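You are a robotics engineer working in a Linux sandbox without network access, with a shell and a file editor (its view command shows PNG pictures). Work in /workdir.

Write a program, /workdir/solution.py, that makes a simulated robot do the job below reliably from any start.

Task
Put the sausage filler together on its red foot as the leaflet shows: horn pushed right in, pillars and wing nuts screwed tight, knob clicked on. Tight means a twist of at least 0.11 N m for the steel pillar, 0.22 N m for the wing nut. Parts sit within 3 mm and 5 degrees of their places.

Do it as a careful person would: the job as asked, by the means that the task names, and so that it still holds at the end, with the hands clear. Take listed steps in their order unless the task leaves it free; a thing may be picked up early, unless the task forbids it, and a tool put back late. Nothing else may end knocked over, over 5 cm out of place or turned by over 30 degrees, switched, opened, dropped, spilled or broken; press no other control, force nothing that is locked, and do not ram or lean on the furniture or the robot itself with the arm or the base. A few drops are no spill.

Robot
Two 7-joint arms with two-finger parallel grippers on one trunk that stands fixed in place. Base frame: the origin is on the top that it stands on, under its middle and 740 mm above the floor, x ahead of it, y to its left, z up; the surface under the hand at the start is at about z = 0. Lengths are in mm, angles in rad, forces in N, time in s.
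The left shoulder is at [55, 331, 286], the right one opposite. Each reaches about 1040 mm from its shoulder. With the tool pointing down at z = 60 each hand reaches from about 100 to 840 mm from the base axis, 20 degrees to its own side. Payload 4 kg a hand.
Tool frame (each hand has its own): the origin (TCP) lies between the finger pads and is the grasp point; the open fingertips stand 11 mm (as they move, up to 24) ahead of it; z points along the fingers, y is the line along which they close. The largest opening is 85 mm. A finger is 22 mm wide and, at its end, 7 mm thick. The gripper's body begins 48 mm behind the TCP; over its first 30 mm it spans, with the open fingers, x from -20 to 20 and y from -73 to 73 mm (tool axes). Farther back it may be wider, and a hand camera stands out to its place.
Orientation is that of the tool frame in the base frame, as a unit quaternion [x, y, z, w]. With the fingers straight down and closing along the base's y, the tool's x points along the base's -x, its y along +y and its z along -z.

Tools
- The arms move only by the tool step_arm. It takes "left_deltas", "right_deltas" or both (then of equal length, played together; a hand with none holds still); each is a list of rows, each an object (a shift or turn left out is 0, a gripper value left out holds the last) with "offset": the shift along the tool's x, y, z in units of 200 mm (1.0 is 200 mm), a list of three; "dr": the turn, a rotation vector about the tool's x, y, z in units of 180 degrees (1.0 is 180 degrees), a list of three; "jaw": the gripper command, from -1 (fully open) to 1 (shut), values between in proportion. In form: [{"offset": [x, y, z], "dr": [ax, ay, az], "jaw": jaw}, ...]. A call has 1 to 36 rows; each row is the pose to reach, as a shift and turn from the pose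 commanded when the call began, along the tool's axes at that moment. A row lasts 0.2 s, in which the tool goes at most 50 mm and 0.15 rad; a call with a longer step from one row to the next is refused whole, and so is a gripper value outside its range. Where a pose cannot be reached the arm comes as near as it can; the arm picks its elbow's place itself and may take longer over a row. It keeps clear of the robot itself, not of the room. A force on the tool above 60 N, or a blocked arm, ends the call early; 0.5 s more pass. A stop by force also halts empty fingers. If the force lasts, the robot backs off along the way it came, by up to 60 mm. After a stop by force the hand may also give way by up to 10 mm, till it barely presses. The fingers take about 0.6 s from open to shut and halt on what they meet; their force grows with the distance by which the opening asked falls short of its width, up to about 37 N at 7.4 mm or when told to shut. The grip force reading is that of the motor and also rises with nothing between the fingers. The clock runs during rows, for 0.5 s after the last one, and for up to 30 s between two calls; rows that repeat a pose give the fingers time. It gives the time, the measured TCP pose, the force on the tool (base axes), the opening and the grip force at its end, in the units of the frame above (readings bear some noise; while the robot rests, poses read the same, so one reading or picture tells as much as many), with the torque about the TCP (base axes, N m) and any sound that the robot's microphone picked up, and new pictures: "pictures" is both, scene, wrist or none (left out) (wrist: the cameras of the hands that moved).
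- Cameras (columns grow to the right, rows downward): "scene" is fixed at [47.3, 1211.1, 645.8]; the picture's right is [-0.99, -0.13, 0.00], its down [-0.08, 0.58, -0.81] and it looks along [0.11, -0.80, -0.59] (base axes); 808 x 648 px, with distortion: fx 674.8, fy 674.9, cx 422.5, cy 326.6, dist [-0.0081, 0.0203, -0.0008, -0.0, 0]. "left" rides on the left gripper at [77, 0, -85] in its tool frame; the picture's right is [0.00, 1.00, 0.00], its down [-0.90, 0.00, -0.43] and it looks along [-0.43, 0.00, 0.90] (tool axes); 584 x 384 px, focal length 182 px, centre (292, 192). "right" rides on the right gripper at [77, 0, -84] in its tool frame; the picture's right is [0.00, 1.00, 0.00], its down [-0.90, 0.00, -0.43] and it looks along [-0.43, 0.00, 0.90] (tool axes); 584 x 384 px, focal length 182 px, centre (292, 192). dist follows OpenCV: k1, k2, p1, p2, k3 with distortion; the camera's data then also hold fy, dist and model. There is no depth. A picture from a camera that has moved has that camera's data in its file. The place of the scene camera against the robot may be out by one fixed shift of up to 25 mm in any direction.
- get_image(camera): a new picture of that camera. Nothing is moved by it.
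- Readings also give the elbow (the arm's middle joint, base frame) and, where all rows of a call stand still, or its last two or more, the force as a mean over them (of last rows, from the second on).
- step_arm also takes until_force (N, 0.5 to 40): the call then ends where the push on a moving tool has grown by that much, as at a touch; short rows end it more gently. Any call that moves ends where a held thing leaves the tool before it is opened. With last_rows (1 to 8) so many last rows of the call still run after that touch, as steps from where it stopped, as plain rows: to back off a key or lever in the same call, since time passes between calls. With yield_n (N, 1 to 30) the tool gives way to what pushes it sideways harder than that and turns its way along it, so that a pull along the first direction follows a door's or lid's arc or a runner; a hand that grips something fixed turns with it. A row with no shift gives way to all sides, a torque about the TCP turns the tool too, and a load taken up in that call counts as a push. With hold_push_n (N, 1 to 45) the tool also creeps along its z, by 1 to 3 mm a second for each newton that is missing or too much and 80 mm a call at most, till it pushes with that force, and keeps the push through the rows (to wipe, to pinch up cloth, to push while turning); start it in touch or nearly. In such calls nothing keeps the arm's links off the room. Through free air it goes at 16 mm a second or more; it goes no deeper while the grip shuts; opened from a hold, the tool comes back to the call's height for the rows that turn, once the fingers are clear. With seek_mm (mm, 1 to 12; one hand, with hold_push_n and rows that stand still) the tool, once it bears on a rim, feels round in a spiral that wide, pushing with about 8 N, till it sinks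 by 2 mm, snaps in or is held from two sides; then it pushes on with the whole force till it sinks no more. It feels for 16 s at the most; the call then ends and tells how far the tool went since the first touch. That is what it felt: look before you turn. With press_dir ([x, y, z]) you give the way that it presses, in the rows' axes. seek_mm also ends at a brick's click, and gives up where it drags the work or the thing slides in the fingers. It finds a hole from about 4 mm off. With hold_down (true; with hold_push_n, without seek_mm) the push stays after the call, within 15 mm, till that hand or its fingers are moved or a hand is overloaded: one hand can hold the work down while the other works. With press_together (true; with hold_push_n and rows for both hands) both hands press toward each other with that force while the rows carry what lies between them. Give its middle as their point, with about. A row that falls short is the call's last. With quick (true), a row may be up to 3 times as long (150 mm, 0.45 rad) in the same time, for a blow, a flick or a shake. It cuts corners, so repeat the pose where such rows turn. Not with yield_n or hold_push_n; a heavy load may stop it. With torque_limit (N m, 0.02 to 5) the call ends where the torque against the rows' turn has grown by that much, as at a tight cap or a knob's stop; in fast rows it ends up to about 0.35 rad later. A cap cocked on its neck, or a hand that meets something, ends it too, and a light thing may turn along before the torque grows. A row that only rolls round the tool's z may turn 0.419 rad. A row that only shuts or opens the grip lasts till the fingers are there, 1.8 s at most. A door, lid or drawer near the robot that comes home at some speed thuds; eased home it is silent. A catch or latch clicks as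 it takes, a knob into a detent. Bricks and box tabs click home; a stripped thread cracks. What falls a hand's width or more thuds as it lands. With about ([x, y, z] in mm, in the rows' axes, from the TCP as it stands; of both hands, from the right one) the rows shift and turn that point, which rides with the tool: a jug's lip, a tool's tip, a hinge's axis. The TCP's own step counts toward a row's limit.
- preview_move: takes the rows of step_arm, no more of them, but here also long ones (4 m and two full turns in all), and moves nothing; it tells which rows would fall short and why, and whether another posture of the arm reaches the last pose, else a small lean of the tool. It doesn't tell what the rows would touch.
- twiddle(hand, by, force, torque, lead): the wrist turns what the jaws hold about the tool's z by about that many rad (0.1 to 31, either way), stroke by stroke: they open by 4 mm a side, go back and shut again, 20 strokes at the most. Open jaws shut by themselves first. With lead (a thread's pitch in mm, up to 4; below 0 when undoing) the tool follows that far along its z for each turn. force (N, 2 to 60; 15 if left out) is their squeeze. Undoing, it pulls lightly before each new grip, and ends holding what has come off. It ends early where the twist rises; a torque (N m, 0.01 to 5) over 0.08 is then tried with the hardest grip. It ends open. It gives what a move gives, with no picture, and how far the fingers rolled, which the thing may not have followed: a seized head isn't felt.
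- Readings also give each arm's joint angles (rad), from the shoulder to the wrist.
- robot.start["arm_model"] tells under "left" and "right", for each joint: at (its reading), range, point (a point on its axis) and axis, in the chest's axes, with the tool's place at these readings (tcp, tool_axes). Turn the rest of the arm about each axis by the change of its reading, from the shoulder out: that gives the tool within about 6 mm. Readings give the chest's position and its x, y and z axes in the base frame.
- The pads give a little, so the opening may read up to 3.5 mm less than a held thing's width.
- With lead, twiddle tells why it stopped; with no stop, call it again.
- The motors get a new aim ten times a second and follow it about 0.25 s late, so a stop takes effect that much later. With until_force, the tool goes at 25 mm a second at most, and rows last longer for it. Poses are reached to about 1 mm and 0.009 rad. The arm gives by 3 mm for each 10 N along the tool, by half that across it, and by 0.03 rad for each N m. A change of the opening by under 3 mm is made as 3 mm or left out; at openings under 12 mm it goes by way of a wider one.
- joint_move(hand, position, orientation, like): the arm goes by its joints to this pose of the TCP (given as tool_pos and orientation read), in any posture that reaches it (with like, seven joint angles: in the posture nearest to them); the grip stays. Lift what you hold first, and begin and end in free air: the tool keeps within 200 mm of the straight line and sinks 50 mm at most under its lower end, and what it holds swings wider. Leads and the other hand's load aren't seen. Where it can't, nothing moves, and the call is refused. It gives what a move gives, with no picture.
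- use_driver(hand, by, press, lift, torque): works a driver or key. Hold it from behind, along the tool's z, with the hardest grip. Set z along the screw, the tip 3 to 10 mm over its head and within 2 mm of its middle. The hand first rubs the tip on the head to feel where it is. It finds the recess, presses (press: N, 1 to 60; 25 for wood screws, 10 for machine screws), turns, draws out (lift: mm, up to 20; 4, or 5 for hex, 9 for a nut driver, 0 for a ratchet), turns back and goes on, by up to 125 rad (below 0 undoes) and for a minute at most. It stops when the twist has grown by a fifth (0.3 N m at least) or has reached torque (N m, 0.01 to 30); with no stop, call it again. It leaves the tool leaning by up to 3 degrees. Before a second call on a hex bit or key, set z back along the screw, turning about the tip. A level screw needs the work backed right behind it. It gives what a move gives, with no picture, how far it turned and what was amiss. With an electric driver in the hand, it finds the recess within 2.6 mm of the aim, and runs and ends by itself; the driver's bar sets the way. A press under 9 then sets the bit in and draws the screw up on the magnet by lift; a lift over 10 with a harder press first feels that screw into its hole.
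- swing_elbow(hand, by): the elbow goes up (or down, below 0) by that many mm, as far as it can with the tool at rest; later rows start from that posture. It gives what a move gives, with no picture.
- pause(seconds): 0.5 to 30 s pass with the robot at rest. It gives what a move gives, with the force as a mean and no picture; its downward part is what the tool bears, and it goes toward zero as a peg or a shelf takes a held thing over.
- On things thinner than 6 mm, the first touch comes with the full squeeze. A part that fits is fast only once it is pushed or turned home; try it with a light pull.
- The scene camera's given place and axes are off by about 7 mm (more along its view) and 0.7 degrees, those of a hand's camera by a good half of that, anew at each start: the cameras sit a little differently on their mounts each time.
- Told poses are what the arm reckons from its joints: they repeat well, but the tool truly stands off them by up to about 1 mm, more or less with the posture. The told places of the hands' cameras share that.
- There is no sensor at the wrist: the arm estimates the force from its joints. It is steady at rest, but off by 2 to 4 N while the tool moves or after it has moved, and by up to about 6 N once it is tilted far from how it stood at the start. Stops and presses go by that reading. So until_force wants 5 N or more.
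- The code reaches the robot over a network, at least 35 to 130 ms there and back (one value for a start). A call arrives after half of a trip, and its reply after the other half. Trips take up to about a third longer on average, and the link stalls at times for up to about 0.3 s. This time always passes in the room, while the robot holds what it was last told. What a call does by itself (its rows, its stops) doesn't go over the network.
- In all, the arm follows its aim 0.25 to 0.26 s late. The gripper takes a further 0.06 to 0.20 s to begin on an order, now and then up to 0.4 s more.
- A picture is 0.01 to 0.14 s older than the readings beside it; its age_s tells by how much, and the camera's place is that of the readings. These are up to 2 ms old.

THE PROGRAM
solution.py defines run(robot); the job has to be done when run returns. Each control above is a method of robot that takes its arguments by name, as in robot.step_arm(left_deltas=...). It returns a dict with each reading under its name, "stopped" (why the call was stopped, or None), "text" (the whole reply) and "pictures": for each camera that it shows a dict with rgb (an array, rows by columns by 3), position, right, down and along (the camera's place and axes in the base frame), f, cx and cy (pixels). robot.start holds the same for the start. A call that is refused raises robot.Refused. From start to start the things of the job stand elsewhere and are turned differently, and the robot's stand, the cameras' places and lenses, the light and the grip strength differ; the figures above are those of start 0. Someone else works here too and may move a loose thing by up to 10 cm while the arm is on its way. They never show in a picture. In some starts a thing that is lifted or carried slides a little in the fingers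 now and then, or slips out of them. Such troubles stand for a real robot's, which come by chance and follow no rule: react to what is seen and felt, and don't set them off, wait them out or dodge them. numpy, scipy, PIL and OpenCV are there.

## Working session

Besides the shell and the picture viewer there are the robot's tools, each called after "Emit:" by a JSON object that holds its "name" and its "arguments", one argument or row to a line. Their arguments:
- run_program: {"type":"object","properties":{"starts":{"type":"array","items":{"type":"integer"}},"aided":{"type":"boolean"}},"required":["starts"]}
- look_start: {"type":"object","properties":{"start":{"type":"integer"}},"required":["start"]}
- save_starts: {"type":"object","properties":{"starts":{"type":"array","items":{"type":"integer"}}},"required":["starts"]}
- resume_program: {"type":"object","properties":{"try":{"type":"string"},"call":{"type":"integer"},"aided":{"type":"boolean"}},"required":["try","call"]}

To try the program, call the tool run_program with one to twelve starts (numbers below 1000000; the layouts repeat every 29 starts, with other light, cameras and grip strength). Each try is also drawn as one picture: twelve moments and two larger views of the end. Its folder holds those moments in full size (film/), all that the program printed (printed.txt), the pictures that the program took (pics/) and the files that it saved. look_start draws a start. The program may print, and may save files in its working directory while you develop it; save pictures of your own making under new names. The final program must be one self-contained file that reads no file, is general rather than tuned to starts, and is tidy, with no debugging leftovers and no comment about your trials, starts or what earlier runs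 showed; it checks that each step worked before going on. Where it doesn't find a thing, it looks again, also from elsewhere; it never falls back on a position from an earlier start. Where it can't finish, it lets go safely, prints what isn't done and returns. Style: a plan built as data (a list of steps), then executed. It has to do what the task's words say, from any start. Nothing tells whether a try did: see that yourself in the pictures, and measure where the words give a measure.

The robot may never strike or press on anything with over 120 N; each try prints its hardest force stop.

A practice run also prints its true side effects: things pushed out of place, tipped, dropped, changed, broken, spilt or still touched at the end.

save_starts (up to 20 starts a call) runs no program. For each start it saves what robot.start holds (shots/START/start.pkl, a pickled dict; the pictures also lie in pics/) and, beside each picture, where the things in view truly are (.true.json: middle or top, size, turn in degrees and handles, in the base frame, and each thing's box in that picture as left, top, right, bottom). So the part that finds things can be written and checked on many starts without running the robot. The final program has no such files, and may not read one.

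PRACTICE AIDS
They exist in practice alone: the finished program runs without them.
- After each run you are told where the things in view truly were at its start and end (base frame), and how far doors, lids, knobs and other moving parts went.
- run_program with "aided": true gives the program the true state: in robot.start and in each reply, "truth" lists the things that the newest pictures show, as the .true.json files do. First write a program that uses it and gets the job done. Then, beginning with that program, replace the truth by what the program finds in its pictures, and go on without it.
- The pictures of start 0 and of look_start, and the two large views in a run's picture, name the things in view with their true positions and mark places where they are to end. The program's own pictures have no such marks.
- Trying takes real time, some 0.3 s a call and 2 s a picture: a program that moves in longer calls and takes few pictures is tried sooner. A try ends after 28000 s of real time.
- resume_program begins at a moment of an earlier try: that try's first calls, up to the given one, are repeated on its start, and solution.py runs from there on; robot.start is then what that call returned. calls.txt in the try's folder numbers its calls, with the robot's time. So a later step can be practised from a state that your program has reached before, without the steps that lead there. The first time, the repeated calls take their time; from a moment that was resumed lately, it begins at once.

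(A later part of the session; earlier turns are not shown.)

```bash
cd /workdir && wc -l src/*.py && cat src/00_head.py src/10_geometry.py src/20_parts.py src/25_hand.py
```

```text
   17 src/00_head.py
  168 src/10_geometry.py
  124 src/20_parts.py
   37 src/25_hand.py
  159 src/30_vision.py
  113 src/35_search.py
  134 src/40_arm.py
   43 src/50_room.py
   61 src/55_bench.py
  141 src/60_moves.py
  376 src/70_job.py
   39 src/90_plan.py
 1412 total
"""Put the sausage filler together on its red foot, in the order of the leaflet.

Lengths are in mm, angles in rad, forces in N; places are in the robot's base frame.
"""
from collections import Counter, namedtuple
from contextlib import suppress
from dataclasses import dataclass
from functools import cache, cached_property
from itertools import product

import cv2
import numpy as np
from scipy.spatial import ConvexHull, Delaunay, KDTree
from scipy.spatial.transform import Rotation

PI = np.pi
X, Y, Z = np.eye(3)
# ------------------------------------------------------------------ geometry

def wrap(angle, period=2 * PI):
    return (angle + period / 2) % period - period / 2


def turn(vector):
    return Rotation.from_rotvec(vector).as_matrix()


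def turn_of(matrix):
    return Rotation.from_matrix(matrix).as_rotvec()


def heading(yaw):
    return np.array([np.cos(yaw), np.sin(yaw), 0.0])


def bearing(vector):
    return np.arctan2(vector[1], vector[0])


def length(vector):
    return np.linalg.norm(vector, axis=-1)


class Pose(namedtuple("Pose", "p R")):
    """A place p and axes R (as columns)."""

    def __matmul__(self, other):
        return Pose(self.apply(other.p), self.R @ other.R)

    def apply(self, points):
        return np.asarray(points, float) @ self.R.T + self.p

    def inverse(self):
        return Pose(-self.p @ self.R, self.R.T)

    def moved(self, shift):
        return Pose(self.p + shift, self.R)

    def at_height(self, z):
        return self.moved((z - self.p[2]) * Z)

    def nudged(self, change, about=(0, 0, 0)):
        """Shifted by change[:3], and turned by change[3:] about a point of its own."""
        R = turn(change[3:]) @ self.R
        return Pose(self.apply(about) + change[:3] - R @ about, R)

    @property
    def yaw(self):
        return np.arctan2(-self.R[0, 1], self.R[1, 1])


def spun(pose, count):
    """The pose in so many positions round its own z."""
    return [pose @ upright(0, 0, 0, 2 * PI * k / count) for k in range(count)]


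def upright(x, y, z=0.0, yaw=0.0):
    return Pose(np.array([x, y, z], float), turn(yaw * Z))


def pointing_down(yaw, tilt=0.0):
    """Tool axes whose camera faces along yaw; a tilt swings the fingers to the camera's side."""
    return turn(yaw * Z) @ np.diag([-1.0, 1.0, -1.0]) @ turn(tilt * Y)


class Solid:
    """A convex piece between two polygons, with sample points along its edges."""

    def __init__(self, lower, upper, outlined=True, opaque=True):
        self.corners = np.vstack([lower, upper])
        self.planes = np.unique(ConvexHull(self.corners).equations.round(5), axis=0)
        self.outlined, self.opaque = outlined, opaque

    def edges(self, spacing):
        """Rows of point, direction and the normals of the two faces that meet there."""
        lower, upper = np.split(self.corners, 2)
        pairs = [(lower, np.roll(lower, 1, 0)), (upper, np.roll(upper, 1, 0)), (lower, upper)]
        for starts, ends in pairs if self.opaque else pairs[1:2]:
            for a, b in zip(starts, ends):
                touching = np.abs(self.planes @ np.append((a + b) / 2, 1)) < 0.01
                faces = self.planes[touching, :3]
                other = faces[np.argmin(faces @ faces[0])]
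                normals = (faces[0], other) if self.opaque else (self.top, self.top)
                count = max(1, round(length(b - a) / spacing))
                for t in (np.arange(count) + 0.5) / count:
                    yield np.r_[a + t * (b - a), (b - a) / length(b - a), *normals]

    @property
    def top(self):
        lower, upper = np.split(self.corners, 2)
        axis = upper.mean(0) - lower.mean(0)
        return axis / length(axis)

    def hides(self, points, eye):
        """Which of the points lie behind or inside this piece, as seen from the eye."""
        depth = points @ self.planes[:, :3].T + self.planes[:, 3] + 0.4
        slope = (eye - points) @ self.planes[:, :3].T
        share = -depth / np.where(np.abs(slope) < 1e-9, 1e-9, slope)
        enters = np.where(slope < 0, share, 0).max(1)
        leaves = np.where(slope >= 0, share, 1).min(1)
        return enters < leaves


def rod(radius, start, end, end_radius=None, sides=32, at=(0, 0), along=Z, **options):
    """A cylinder, cone or prism; along=X lays it down, and at is then (y, z)."""
    angles = 2 * PI * np.arange(sides) / sides
    ring = np.c_[np.cos(angles), np.sin(angles)]
    order = [0, 1, 2] if along is Z else [2, 0, 1]
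    ends = [(radius, start), (end_radius or radius, end)]
    return Solid(*[np.c_[r * ring + at, np.full(sides, h)][:, order] for r, h in ends], **options)


def hole(radius, height, **options):
    return rod(radius, height - 1, height, opaque=False, **options)


def box(xs, ys, zs, **options):
    outline = [(xs[0], ys[0]), (xs[1], ys[0]), (xs[1], ys[1]), (xs[0], ys[1])]
    return Solid(*[np.array([(x, y, z) for x, y in outline], float) for z in zs], **options)


class Shape:
    """A thing made of convex pieces."""

    def __init__(self, *solids, spacing=2.5):
        self.solids, self.spacing = solids, spacing

    @cached_property
    def edges(self):
        return np.array([row for solid in self.solids if solid.outlined
                         for row in solid.edges(self.spacing)])

    @cached_property
    def corners(self):
        return np.vstack([solid.corners for solid in self.solids])

    @cached_property
    def middle(self):
        return (self.corners.min(0) + self.corners.max(0)) / 2

    def holds(self, point, margin):
        return any((solid.planes @ np.append(point, 1)).max() < margin for solid in self.solids)

    def hides(self, points, eye):
        return np.any([solid.hides(points, eye) for solid in self.solids if solid.opaque], axis=0)

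    def outline(self, eye):
        """Points and directions of the edges that show from the eye, in the shape's own axes."""
        points, directions, first, second = np.split(self.edges, 4, axis=1)
        facing = [((eye - points) * normal).sum(1) > 0 for normal in (first, second)]
        cosine = (first * second).sum(1)
        sharp = (cosine < 0.8) | (cosine > 0.9999)
        shows = (facing[0] ^ facing[1]) | (sharp & facing[0])
        shows[shows] = ~self.hides(points[shows], eye)
        return points[shows], directions[shows]


def paint(image, pixels, value):
    """Fill the convex hull of the pixels."""
    cv2.fillConvexPoly(image, cv2.convexHull(pixels.round().astype(np.int32)), np.atleast_1d(value).astype(float).tolist())


def grow(image, radius):
    size = 2 * round(radius) + 1
    return cv2.dilate(image, cv2.getStructuringElement(cv2.MORPH_ELLIPSE, (size, size)))
# ------------------------------------------------------------------ the kit

STUD_SPAN = 62.0
SOCKET_FACE, SOCKET_HEIGHT = -62.0, 34.0
BOSS_TOP, STUD_TOP, SHOULDER, SPIGOT_TOP = 30.0, 37.5, 55.0, 75.0
BLOCK_TOP, PIN_SPAN = 16.0, 30.0


def wing(side):
    outline = [(7.3, 1.8), (18.8, 8.4), (18.8, 20.5), (12.5, 20.5), (7.3, 10)]
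    return Solid(*[np.array([(side * x, y, z) for x, z in outline]) for y in (-1.8, 1.8)])


FOOT = Shape(
    box((-46, 46), (-87.7, 87.7), (0, 9.5)),
    rod(34, 9.5, SHOULDER, outlined=False),
    rod(25.9, SHOULDER, SPIGOT_TOP - 2),
    hole(9, SPIGOT_TOP),
    rod(15, SOCKET_FACE, -30, at=(0, SOCKET_HEIGHT), along=X),
    *[rod(12, 9.5, BOSS_TOP, at=(0, y), outlined=False) for y in (-STUD_SPAN, STUD_SPAN)],
    *[rod(3.8, BOSS_TOP, STUD_TOP, at=(0, y), sides=16) for y in (-STUD_SPAN, STUD_SPAN)],
    *[rod(6, 9.5, 14, at=(x, y), sides=6) for x in (-33, 33) for y in (-75, 75)])
HORN = Shape(rod(5.7, -51, 1.5, 8.2, at=(0, 12.5), along=X),
             rod(14.6, 1.5, 27, sides=6, at=(0, 12.5), along=X),
             rod(9.1, 27, 51, at=(0, 12.5), along=X))
PILLAR = Shape(rod(9.7, 0, 10), rod(7.6, 10, 93), rod(9.9, 93, 123.3, sides=6),
               rod(3.8, 123.3, 144.4, sides=16))
BLOCK = Shape(box((-60, 60), (-30, 30), (0, BLOCK_TOP)))
RING = Shape(rod(30, 0, 8), hole(26.3, 8))
BARREL = Shape(rod(29, 0, 90), hole(26, 90))
PISTON = Shape(rod(25.6, 0, 14), rod(6, 14, 132, sides=16))
CROSSBAR = Shape(box((-78, 78), (-14, 14), (0, 14)), hole(6.6, 14),
                 *[hole(4.5, 14, at=(x, 0), sides=16) for x in (-STUD_SPAN, STUD_SPAN)])
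NUT = Shape(rod(9.1, 0, 10), hole(4.2, 10, sides=16), wing(1), wing(-1), spacing=1.5)
BUFFER = Shape(rod(13, 0, 14), hole(7.4, 14))
KNOB = Shape(rod(13, 0, 19), rod(21, 19, 30), rod(21, 30, 33, 18))

ROUND = 24

# A way to lie: the turn from upright, the height at which the outline shows best, what it stands on.
Rest = namedtuple("Rest", "tilt level floor", defaults=[0.0])


class Pinch(namedtuple("Pinch", "point bite width squeeze yaw fits", defaults=[0.0, 0.0, True])):
    """A way to grip: the point between the pads, how far the fingertips pass it, the width there, the opening
    asked for, the turn from closing along y, and whether it is for fitting the part or only for righting it."""

    @property
    def opening(self):
        return round(self.width + 12)


@dataclass(frozen=True, eq=False)
class Kind:
    """A kind of thing. Its tint is how it stands out from the table: lighter, redder, yellower."""

    name: str
    shape: Shape
    tint: tuple
    symmetry: int
    rests: tuple
    pinches: tuple = ()

    def resting(self, rest):
        """Its pose when it lies that way with its middle over the origin."""
        R = turn(rest.tilt)
        lowest = (self.shape.corners @ R[2]).min()
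        return Pose(np.r_[-(R @ self.shape.middle)[:2], rest.floor - lowest], R)

    def is_round(self, pose):
        return self.symmetry == ROUND and abs(pose.R[2, 2]) > 0.99

    def alike(self, pose):
        """The poses that cannot be told from this one and leave the same side down."""
        return spun(pose, self.symmetry if abs(pose.R[2, 2]) > 0.99 else 1)


RED, ORANGE, BRASS, WOOD = (0, 0.94, -0.29), (0.2, 0.3, 0.35), (0.1, -0.12, 0.48), (0.3, -0.14, 0)
WHITE, STEEL, DARK = (0.65, -0.5, -0.6), (0.3, -0.4, -0.5), (-0.6, -0.15, -0.3)
UP, OVER = 0 * Y, PI / 2 * Y

KINDS = {kind.name: kind for kind in [
    Kind("foot", FOOT, RED, 1, (Rest(UP, 16),)),
    Kind("block", BLOCK, WOOD, 2, (Rest(UP, 16),)),
    Kind("horn", HORN, WHITE, 1, (Rest(UP, 12),), (Pinch((13, 0, 12.5), 10, 28.9),)),
    Kind("pillar", PILLAR, STEEL, 6, (Rest(UP, 120), Rest(UP, 136, BLOCK_TOP), Rest(OVER, 10)),
         (Pinch((0, 0, 108), 24, 17.5), Pinch((0, 0, 76), 10, 15.2, fits=False))),
    Kind("ring", RING, ORANGE, ROUND, (Rest(UP, 6),), (Pinch((0, 28.2, 4), 0.5, 5.3),)),
    Kind("barrel", BARREL, STEEL, ROUND, (Rest(UP, 88), Rest(OVER, 30)),
         (Pinch((0, 0, 72), 8, 57.3),)),
    Kind("piston", PISTON, WHITE, ROUND, (Rest(UP, 12), Rest(1.735 * Y, 20)),
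         (Pinch((0, 0, 116), 20, 12), Pinch((0, 0, 50), 10, 12, fits=False))),
    Kind("crossbar", CROSSBAR, RED, 2, (Rest(UP, 12),), (Pinch((0, 0, 7), 5, 28.1),)),
    Kind("nut", NUT, BRASS, 2, (Rest(UP, 12), Rest(PI / 2 * X, 10), Rest(2.18 * X, 10)),
         (Pinch((0, 0, 15), 4, 3.9), Pinch((0, 0, 6), 4, 18.2, fits=False),
          Pinch((0, 0, 14), 6, 37.6, yaw=PI / 2, fits=False))),
    Kind("buffer", BUFFER, DARK, ROUND, (Rest(UP, 12), Rest(OVER, 13)),
         (Pinch((0, 0, 7), 5, 24.8, squeeze=24),)),
    Kind("knob", KNOB, WOOD, ROUND, (Rest(UP, 28), Rest(PI * Y, 14), Rest(1.17 * Y, 20)),
         (Pinch((0, 0, 24.5), 7.5, 42.1),))]}


@dataclass(eq=False)
class Part:
    """A thing on the table, where it was last seen."""

    kind: Kind
    pose: Pose = None
    lost: bool = True
    fitted: bool = False

    @property
    def middle(self):
        return self.pose.apply(self.kind.shape.middle)

    @property
    def thing(self):
        return self.kind.shape, self.pose

    def holds(self, point):
        return self.kind.shape.holds(self.pose.inverse().apply(point), 6)

    def distance(self, point):
        return length((self.middle - point)[:2])
# ------------------------------------------------------------------ the hand

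def fingertip(opening):
    """How far the fingertips stand ahead of the TCP."""
    return np.sqrt(57 ** 2 - (opening / 2 - 6.3) ** 2) - 33


def hand_boxes(opening):
    """The hand as boxes (x range, y range, z range) in the tool's axes."""
    half, tip = opening / 2, fingertip(opening)
    finger = [((-11, 11), (half, half + 11), (tip - 38, tip)),
              ((-15, 15), (half - 2, half + 26), (tip - 60, tip - 40)),
              ((-19, 19), (0, 62 + half / 4), (-104, -62)),
              ((-19, 19), (half / 2, half + 31), (-62, tip - 58))]
    mirrored = [(xs, (-ys[1], -ys[0]), zs) for xs, ys, zs in finger]
    return finger + mirrored + [((-20, 20), (-30, 30), (-62, -48)),
                                ((-53, -30), (-15, 15), (-121, -85)),
                                ((-40, 40), (-40, 40), (-260, -100)),
                                ((60, 100), (-15, 15), (-125, -83)),
                                ((30, 82), (-47, 47), (-172, -143)),
                                ((-60, 60), (-60, 60), (-360, -260))]


@cache
def hand_points(opening):
    """Points all over those faces of the hand that can come to lie underneath."""
    points = []
    for ranges in hand_boxes(opening):
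        xs, ys, zs = [np.linspace(low, high, int((high - low) / 8) + 2) for low, high in ranges]
        points += [*product(xs, ys, zs[-1:]), *product(xs[[0, -1]], ys, zs)]
    return np.array(points)


def touches_hand(points, opening):
    """Whether any of these points, in the tool's axes, comes within 3 mm of the hand behind its pads."""
    return any(np.all((points > low - 3) & (points < high + 3), axis=1).any()
               for low, high in np.transpose(hand_boxes(opening), (0, 2, 1)) if high[2] < 0)
```

```bash
cd /workdir && cat src/30_vision.py src/35_search.py
```

```text
# ------------------------------------------------------------------ pictures

LENS_SPREAD = np.array([3, 3, 3, 0.006, 0.006, 0.006])
ON_TABLE = np.array([20, 20, 0, 0, 0, 0.5])

Fit = namedtuple("Fit", "pose support")


class Lens:
    """Where a hand's camera sits: its told mount, and the error of that mount."""

    def __init__(self):
        self.error = np.zeros(6)
        self.sightings = []
        self.mount = self.offset = None

    def note(self, tool, camera):
        """Learn the mount, and the steady offset between told camera places and told tool places."""
        self.sightings.append((tool, camera))
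        terms = np.vstack([np.c_[tool.R, np.eye(3)] for tool, _ in self.sightings] + [0.2 * np.eye(6)[3:]])
        gaps = np.concatenate([camera.p - tool.p for tool, camera in self.sightings] + [np.zeros(3)])
        place, self.offset = np.split(np.linalg.lstsq(terms, gaps, rcond=None)[0], 2)
        axes = Rotation.from_matrix([tool.R.T @ camera.R for tool, camera in self.sightings])
        self.mount = Pose(place, axes.mean().as_matrix())


class View:
    """One picture of a hand's camera."""

    def __init__(self, picture, lens, tool, opening):
        axes = np.c_[picture["right"], picture["down"], picture["along"]]
        self.told = Pose(np.array(picture["position"], float), Rotation.from_matrix(axes).as_matrix())
        self.focal = picture["f"]
        self.centre = np.array([picture["cx"], picture["cy"]]) - 0.5
        self.image = cv2.GaussianBlur(picture["rgb"].astype(np.float32), (0, 0), 0.6)
        self.lens, self.opening = lens, opening
        lens.note(tool, self.told)

    @property
    def tool(self):
        return self.told.moved(-self.lens.offset) @ self.lens.mount.inverse()

    def camera(self, change=0):
        error = self.lens.error + change
        return self.told.moved(-self.lens.offset) @ Pose(error[:3], turn(error[3:]))

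    def project(self, points, change=0):
        local = self.camera(change).inverse().apply(points)
        return self.centre + self.focal * local[..., :2] / np.maximum(local[..., 2:], 1)

    def sample(self, image, pixels, how=cv2.INTER_LINEAR):
        """The image's values at rows or grids of pixels; 0 outside it."""
        grid = np.atleast_3d(pixels.T).T.astype(np.float32)
        values = cv2.remap(image, grid, None, how)
        return values if pixels.ndim == 3 else values[0]

    @cached_property
    def fingers(self):
        return Shape(*[box(*np.add(ranges, (-1.2, 1.2))) for ranges in hand_boxes(self.opening)[:9]])

    @cached_property
    def clear(self):
        """1 where the picture shows the room, 0 on the hand and along the border."""
        mask = np.pad(np.ones(np.subtract(self.image.shape[:2], 2), np.float32), 1)
        for solid in self.fingers.solids:
            paint(mask, self.project(self.tool.apply(np.maximum(solid.corners, (-99, -99, -92)))), 0)
        return mask

    @cached_property
    def tints(self):
        """Lightness, redness and yellowness as logarithms, so that the light only adds to them."""
        return np.log(self.image + 8) @ np.float32([[1 / 6, 1 / 6, 1 / 6], [1, -1, 0], [0, 1, -1]]).T

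    def from_level(self, z):
        """The homography from the level plane at this height into the picture."""
        camera = self.camera()
        return np.c_[self.focal * X, self.focal * Y, [*self.centre, 1]] @ camera.R.T @ np.c_[X, Y, z * Z - camera.p]

    def shows(self, points):
        """Which points lie in the picture, and not behind the fingers."""
        pixels = self.project(points)
        inside = np.all((pixels > 3) & (pixels < np.array(self.image.shape[1::-1]) - 4), axis=1)
        to_tool = self.tool.inverse()
        return inside & ~self.fingers.hides(to_tool.apply(points), to_tool.apply(self.camera().p))

    def outline(self, shape, pose, screens=()):
        """The shape's edge points that show here, with their pixels and normals in the picture."""
        eye = self.camera().p
        points, directions = shape.outline(pose.inverse().apply(eye))
        shown = self.shows(pose.apply(points))
        for screen, where in screens:
            shown &= ~screen.hides((where.inverse() @ pose).apply(points), where.inverse().apply(eye))
        points, directions = points[shown], directions[shown]
        pixels = self.project(pose.apply(points))
        along = self.project(pose.apply(points + 0.1 * directions)) - pixels
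        return points, pixels, along[:, ::-1] * (1, -1) / (length(along)[:, None] + 1e-9)

    def edges_near(self, pixels, normals, reach):
        """For each pixel, how far along its normal the best edge lies, and how clear it is (0 to 1)."""
        if not len(pixels):
            return np.zeros(0), np.zeros(0)
        steps = np.arange(-reach - 1, reach + 1.01, 0.5)
        profile = self.sample(self.image, pixels[:, None] + steps[:, None] * normals[:, None], cv2.INTER_CUBIC)
        slope = length(profile[:, 2:] - profile[:, :-2])
        before, here, after, steps = slope[:, :-2], slope[:, 1:-1], slope[:, 2:], steps[2:-2]
        merit = here * (here >= before) * (here >= after) * np.exp(-0.5 * (steps / reach) ** 2)
        best = np.arange(len(pixels)), merit.argmax(1)
        bend = np.minimum(before[best] - 2 * here[best] + after[best], -1e-6)
        offsets = steps[best[1]] + np.clip(0.25 * (before[best] - after[best]) / bend, -0.5, 0.5)
        contrast = (merit[best] > 0) * here[best] / (profile.mean((1, 2)) + 20)
        return offsets, contrast ** 2 / (contrast ** 2 + 0.15 ** 2)


def support(shape, pose, views, screens=()):
    """The share of the shape's outline that lies on edges in the pictures."""
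    found = [view.edges_near(*view.outline(shape, pose, screens)[1:], 2) for view in views]
    offsets, clearness = np.hstack(found)
    return (clearness * np.exp(-0.5 * (offsets / 0.7) ** 2)).sum() / (len(offsets) + 10)


def fit(shape, pose, views, spread, reaches=(6, 4, 2.5, 1.5, 1.5), axes=np.eye(3), about=(0, 0, 0),
        screens=(), lens=None):
    """Lay the shape's outline on the edges in the pictures.

    spread tells how far the pose may be off, along and about the given axes. With a lens, that
    camera's place on the hand is corrected too. Screens are (shape, pose) of things in the way.
    """
    spread = np.r_[spread, LENS_SPREAD * (lens is not None)]
    free = np.flatnonzero(spread)
    drift = np.r_[np.zeros(6), lens.error if lens else np.zeros(6)]

    def changed(change):
        return pose.nudged(np.r_[axes @ change[:3], axes @ change[3:6]], np.asarray(about, float))

    def misses(change):
        where = changed(change)
        return np.concatenate([((view.project(where.apply(points), change[6:]) - aims) * normals).sum(1)
                               for view, points, aims, normals, _ in matches])

    for reach in reaches:
        matches = []
        for view in views:
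            points, pixels, normals = view.outline(shape, pose, screens)
            offsets, clearness = view.edges_near(pixels, normals, reach)
            matches.append((view, points, pixels + offsets[:, None] * normals, normals, clearness))
        clearness = np.concatenate([match[-1] for match in matches])
        miss = misses(np.zeros(12))
        slopes = np.array([(misses(1e-3 * spread * unit) - miss) / 1e-3 for unit in np.eye(12)[free]]).T
        step = np.zeros(len(free))
        for scale in reach * np.array([1, 0.5, 0.3, 0.3]):
            weighted = slopes.T * clearness / (1 + ((miss + slopes @ step) / scale) ** 2)
            step = -np.linalg.solve(weighted @ slopes + np.eye(len(free)),
                                    weighted @ miss + drift[free] / spread[free])
        change = np.zeros(12)
        change[free] = step * spread[free]
        pose, drift = changed(change), drift + change
        if lens:
            lens.error = drift[6:]
    return Fit(pose, support(shape, pose, views, screens))
# ------------------------------------------------------------------ finding things

PIXEL, RIM = 2.0, 80.0
TALLEST = 290.0
SHADE = np.array([-0.75, 0.3, 0.1])

Sighting = namedtuple("Sighting", "rating kind pose")


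def lay_on_table(kind, pose, views, reaches, screens=()):
    """Fit a thing that lies on the table, in the pictures that were taken nearest to it."""
    nearest = sorted(views, key=lambda view: length(view.camera().apply(100 * Z) - pose.p))[:5]
    spread = ON_TABLE * (1, 1, 1, 1, 1, not kind.is_round(pose))
    return fit(kind.shape, pose, nearest, spread, reaches, about=kind.shape.middle, screens=screens)


def sketch(kind, pose):
    """The thing's tints as seen from straight above, with shade round it and in its deep holes."""
    half = int(length(pose.apply(kind.shape.corners)[:, :2]).max() / PIXEL) + 11
    image = np.zeros((4 * (2 * half + 1), 4 * (2 * half + 1), 3), np.float32)
    pieces = [(solid, 4 * (pose.apply(solid.corners)[:, :2] / PIXEL + half) + 1.5) for solid in kind.shape.solids]
    for _, pixels in pieces:
        paint(image, pixels, 0.7 * SHADE)
    image = cv2.GaussianBlur(image, (0, 0), 12)
    for solid, pixels in pieces:
        deep = np.ptp(solid.corners[:, 0]) < 3 * solid.corners[:, 2].max()
        paint(image, pixels, kind.tint if solid.opaque else deep * np.maximum(kind.tint + SHADE, -0.6))
    image = cv2.resize(image, None, fx=0.25, fy=0.25, interpolation=cv2.INTER_AREA)
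    return np.dstack([cv2.GaussianBlur(image[..., 0], (0, 0), 0.7), cv2.GaussianBlur(image[..., 1:], (0, 0), 1.5)])


class Overview:
    """The table within a reach (along x and y) of a point as seen from above, merged from several pictures."""

    def __init__(self, views, centre, reach):
        self.views = views
        self.xs, self.ys = np.meshgrid(*[c + np.arange(-r - RIM, r + RIM, PIXEL) for c, r in zip(centre, reach)])
        self.picture = cache(self.picture)

    def picture(self, level):
        """The tints, sharp at this height."""
        xs, ys = self.xs, self.ys
        to_table = np.c_[PIXEL * X, PIXEL * Y, [xs[0, 0], ys[0, 0], 1]]
        total, weights = 0, 1e-6
        for view in self.views:
            x, y, z = view.camera().p
            tints, clear = [cv2.warpPerspective(image, view.from_level(level) @ to_table, xs.shape[::-1],
                                                flags=cv2.INTER_LINEAR | cv2.WARP_INVERSE_MAP)
                            for image in (view.tints, view.clear)]
            steepness = 1 / (1 + np.float32(((xs - x) ** 2 + (ys - y) ** 2) / (z - level) ** 2))
            weight = (clear * steepness ** 6)[..., None]
            total, weights = total + weight * tints, weights + weight
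        return total / weights

    def likeness(self, stencil, level):
        """For each pixel, how well the tints round it agree with the stencil."""
        picture = self.picture(level)
        window = grow(np.float32(length(stencil) > 0.3 * length(stencil).max()), 7)
        window /= window.sum()
        stencil = stencil - np.tensordot(window, stencil)
        strength = np.sqrt((window * length(stencil) ** 2).sum())
        variance = cv2.filter2D((picture ** 2).sum(2), -1, window) - (cv2.filter2D(picture, -1, window) ** 2).sum(2)
        agreement = sum(cv2.filter2D(picture[..., k], -1, window * stencil[..., k] / strength) for k in range(3))
        return agreement / np.sqrt(np.maximum(variance, 0) + (0.4 * strength) ** 2)

    def sightings(self, kind, rests, count=10):
        """The likeliest places of such a thing, rated by its colours and its edges."""
        rim = round(RIM / PIXEL)
        within = np.pad(np.ones(np.subtract(self.xs.shape, 2 * rim), bool), rim)
        for rest in rests:
            lying = kind.resting(rest)
            period = 2 * PI / (kind.symmetry if abs(lying.R[2, 2]) > 0.99 else 1)
            step = period if kind.is_round(lying) else min(0.3, 9 / length(lying.apply(kind.shape.corners)[:, :2]).max())
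            poses = [upright(0, 0, 0, yaw) @ lying for yaw in np.arange(0, period, step)]
            scores = np.array([self.likeness(sketch(kind, pose), rest.level) for pose in poses])
            best = scores.max(0)
            peaks = zip(*np.nonzero((best == grow(best, 3)) & (best > 0.1) & within))
            for peak in sorted(peaks, key=lambda peak: -best[peak])[:count]:
                pose = poses[scores[:, *peak].argmax()].moved([self.xs[peak], self.ys[peak], 0])
                laid = lay_on_table(kind, pose, self.views, (3, 2, 1.5))
                yield Sighting(best[peak] * laid.support, kind, laid.pose)


def relief(view, neighbours):
    """Points of the room that this picture and its neighbours agree on."""
    def detail(of):
        fine = (of.tints - cv2.GaussianBlur(of.tints, (0, 0), 2.5)) * np.float32([2, 0.7, 0.7])
        return fine * (1 - grow(1 - of.clear, 4))[..., None]

    def mean(image):
        return cv2.blur(cv2.transform(image, np.ones((1, 3), np.float32)), (7, 7))[::2, ::2]

    left, width, height = 60, 464, 288
    from_crop = np.c_[X, Y, [left, 0, 1]]
    own, others = detail(view)[:height, left:left + width], [detail(other) for other in neighbours]
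    eye, energy = view.camera().p, mean(own ** 2) + 0.002
    parallax = view.focal * max(length(other.camera().p - eye) for other in neighbours)
    levels = eye[2] - parallax / np.arange(parallax / (eye[2] + 25), parallax / max(eye[2] - TALLEST, 110))
    scores = []
    for z in levels:
        to_level = np.linalg.inv(view.from_level(z)) @ from_crop
        warped = [cv2.warpPerspective(image, other.from_level(z) @ to_level, (width, height),
                                      flags=cv2.INTER_LINEAR | cv2.WARP_INVERSE_MAP)
                  for image, other in zip(others, neighbours)]
        scores.append(np.min([2 * mean(own * image) / (energy + mean(image ** 2)) for image in warped], axis=0))
    scores, numbers = np.array(scores), np.arange(len(levels))
    best, level = scores.max(0), scores.argmax(0)
    rival = np.where(np.abs(numbers[:, None, None] - level) > 3, scores, 0).max(0)
    rows, columns = np.nonzero((best > 0.7) & (rival < best - 0.2) & (level > 0) & (level < numbers[-1]))
    below, at, above = [scores[level[rows, columns] + k, rows, columns] for k in (-1, 0, 1)]
    z = np.interp(level[rows, columns] + 0.5 * (below - above) / (below - 2 * at + above - 1e-9), numbers, levels)
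    rays = np.c_[(2 * np.c_[columns + left / 2, rows] - view.centre) / view.focal, np.ones(len(z))] @ view.camera().R.T
    return eye + rays * ((z - eye[2]) / rays[:, 2])[:, None]
```

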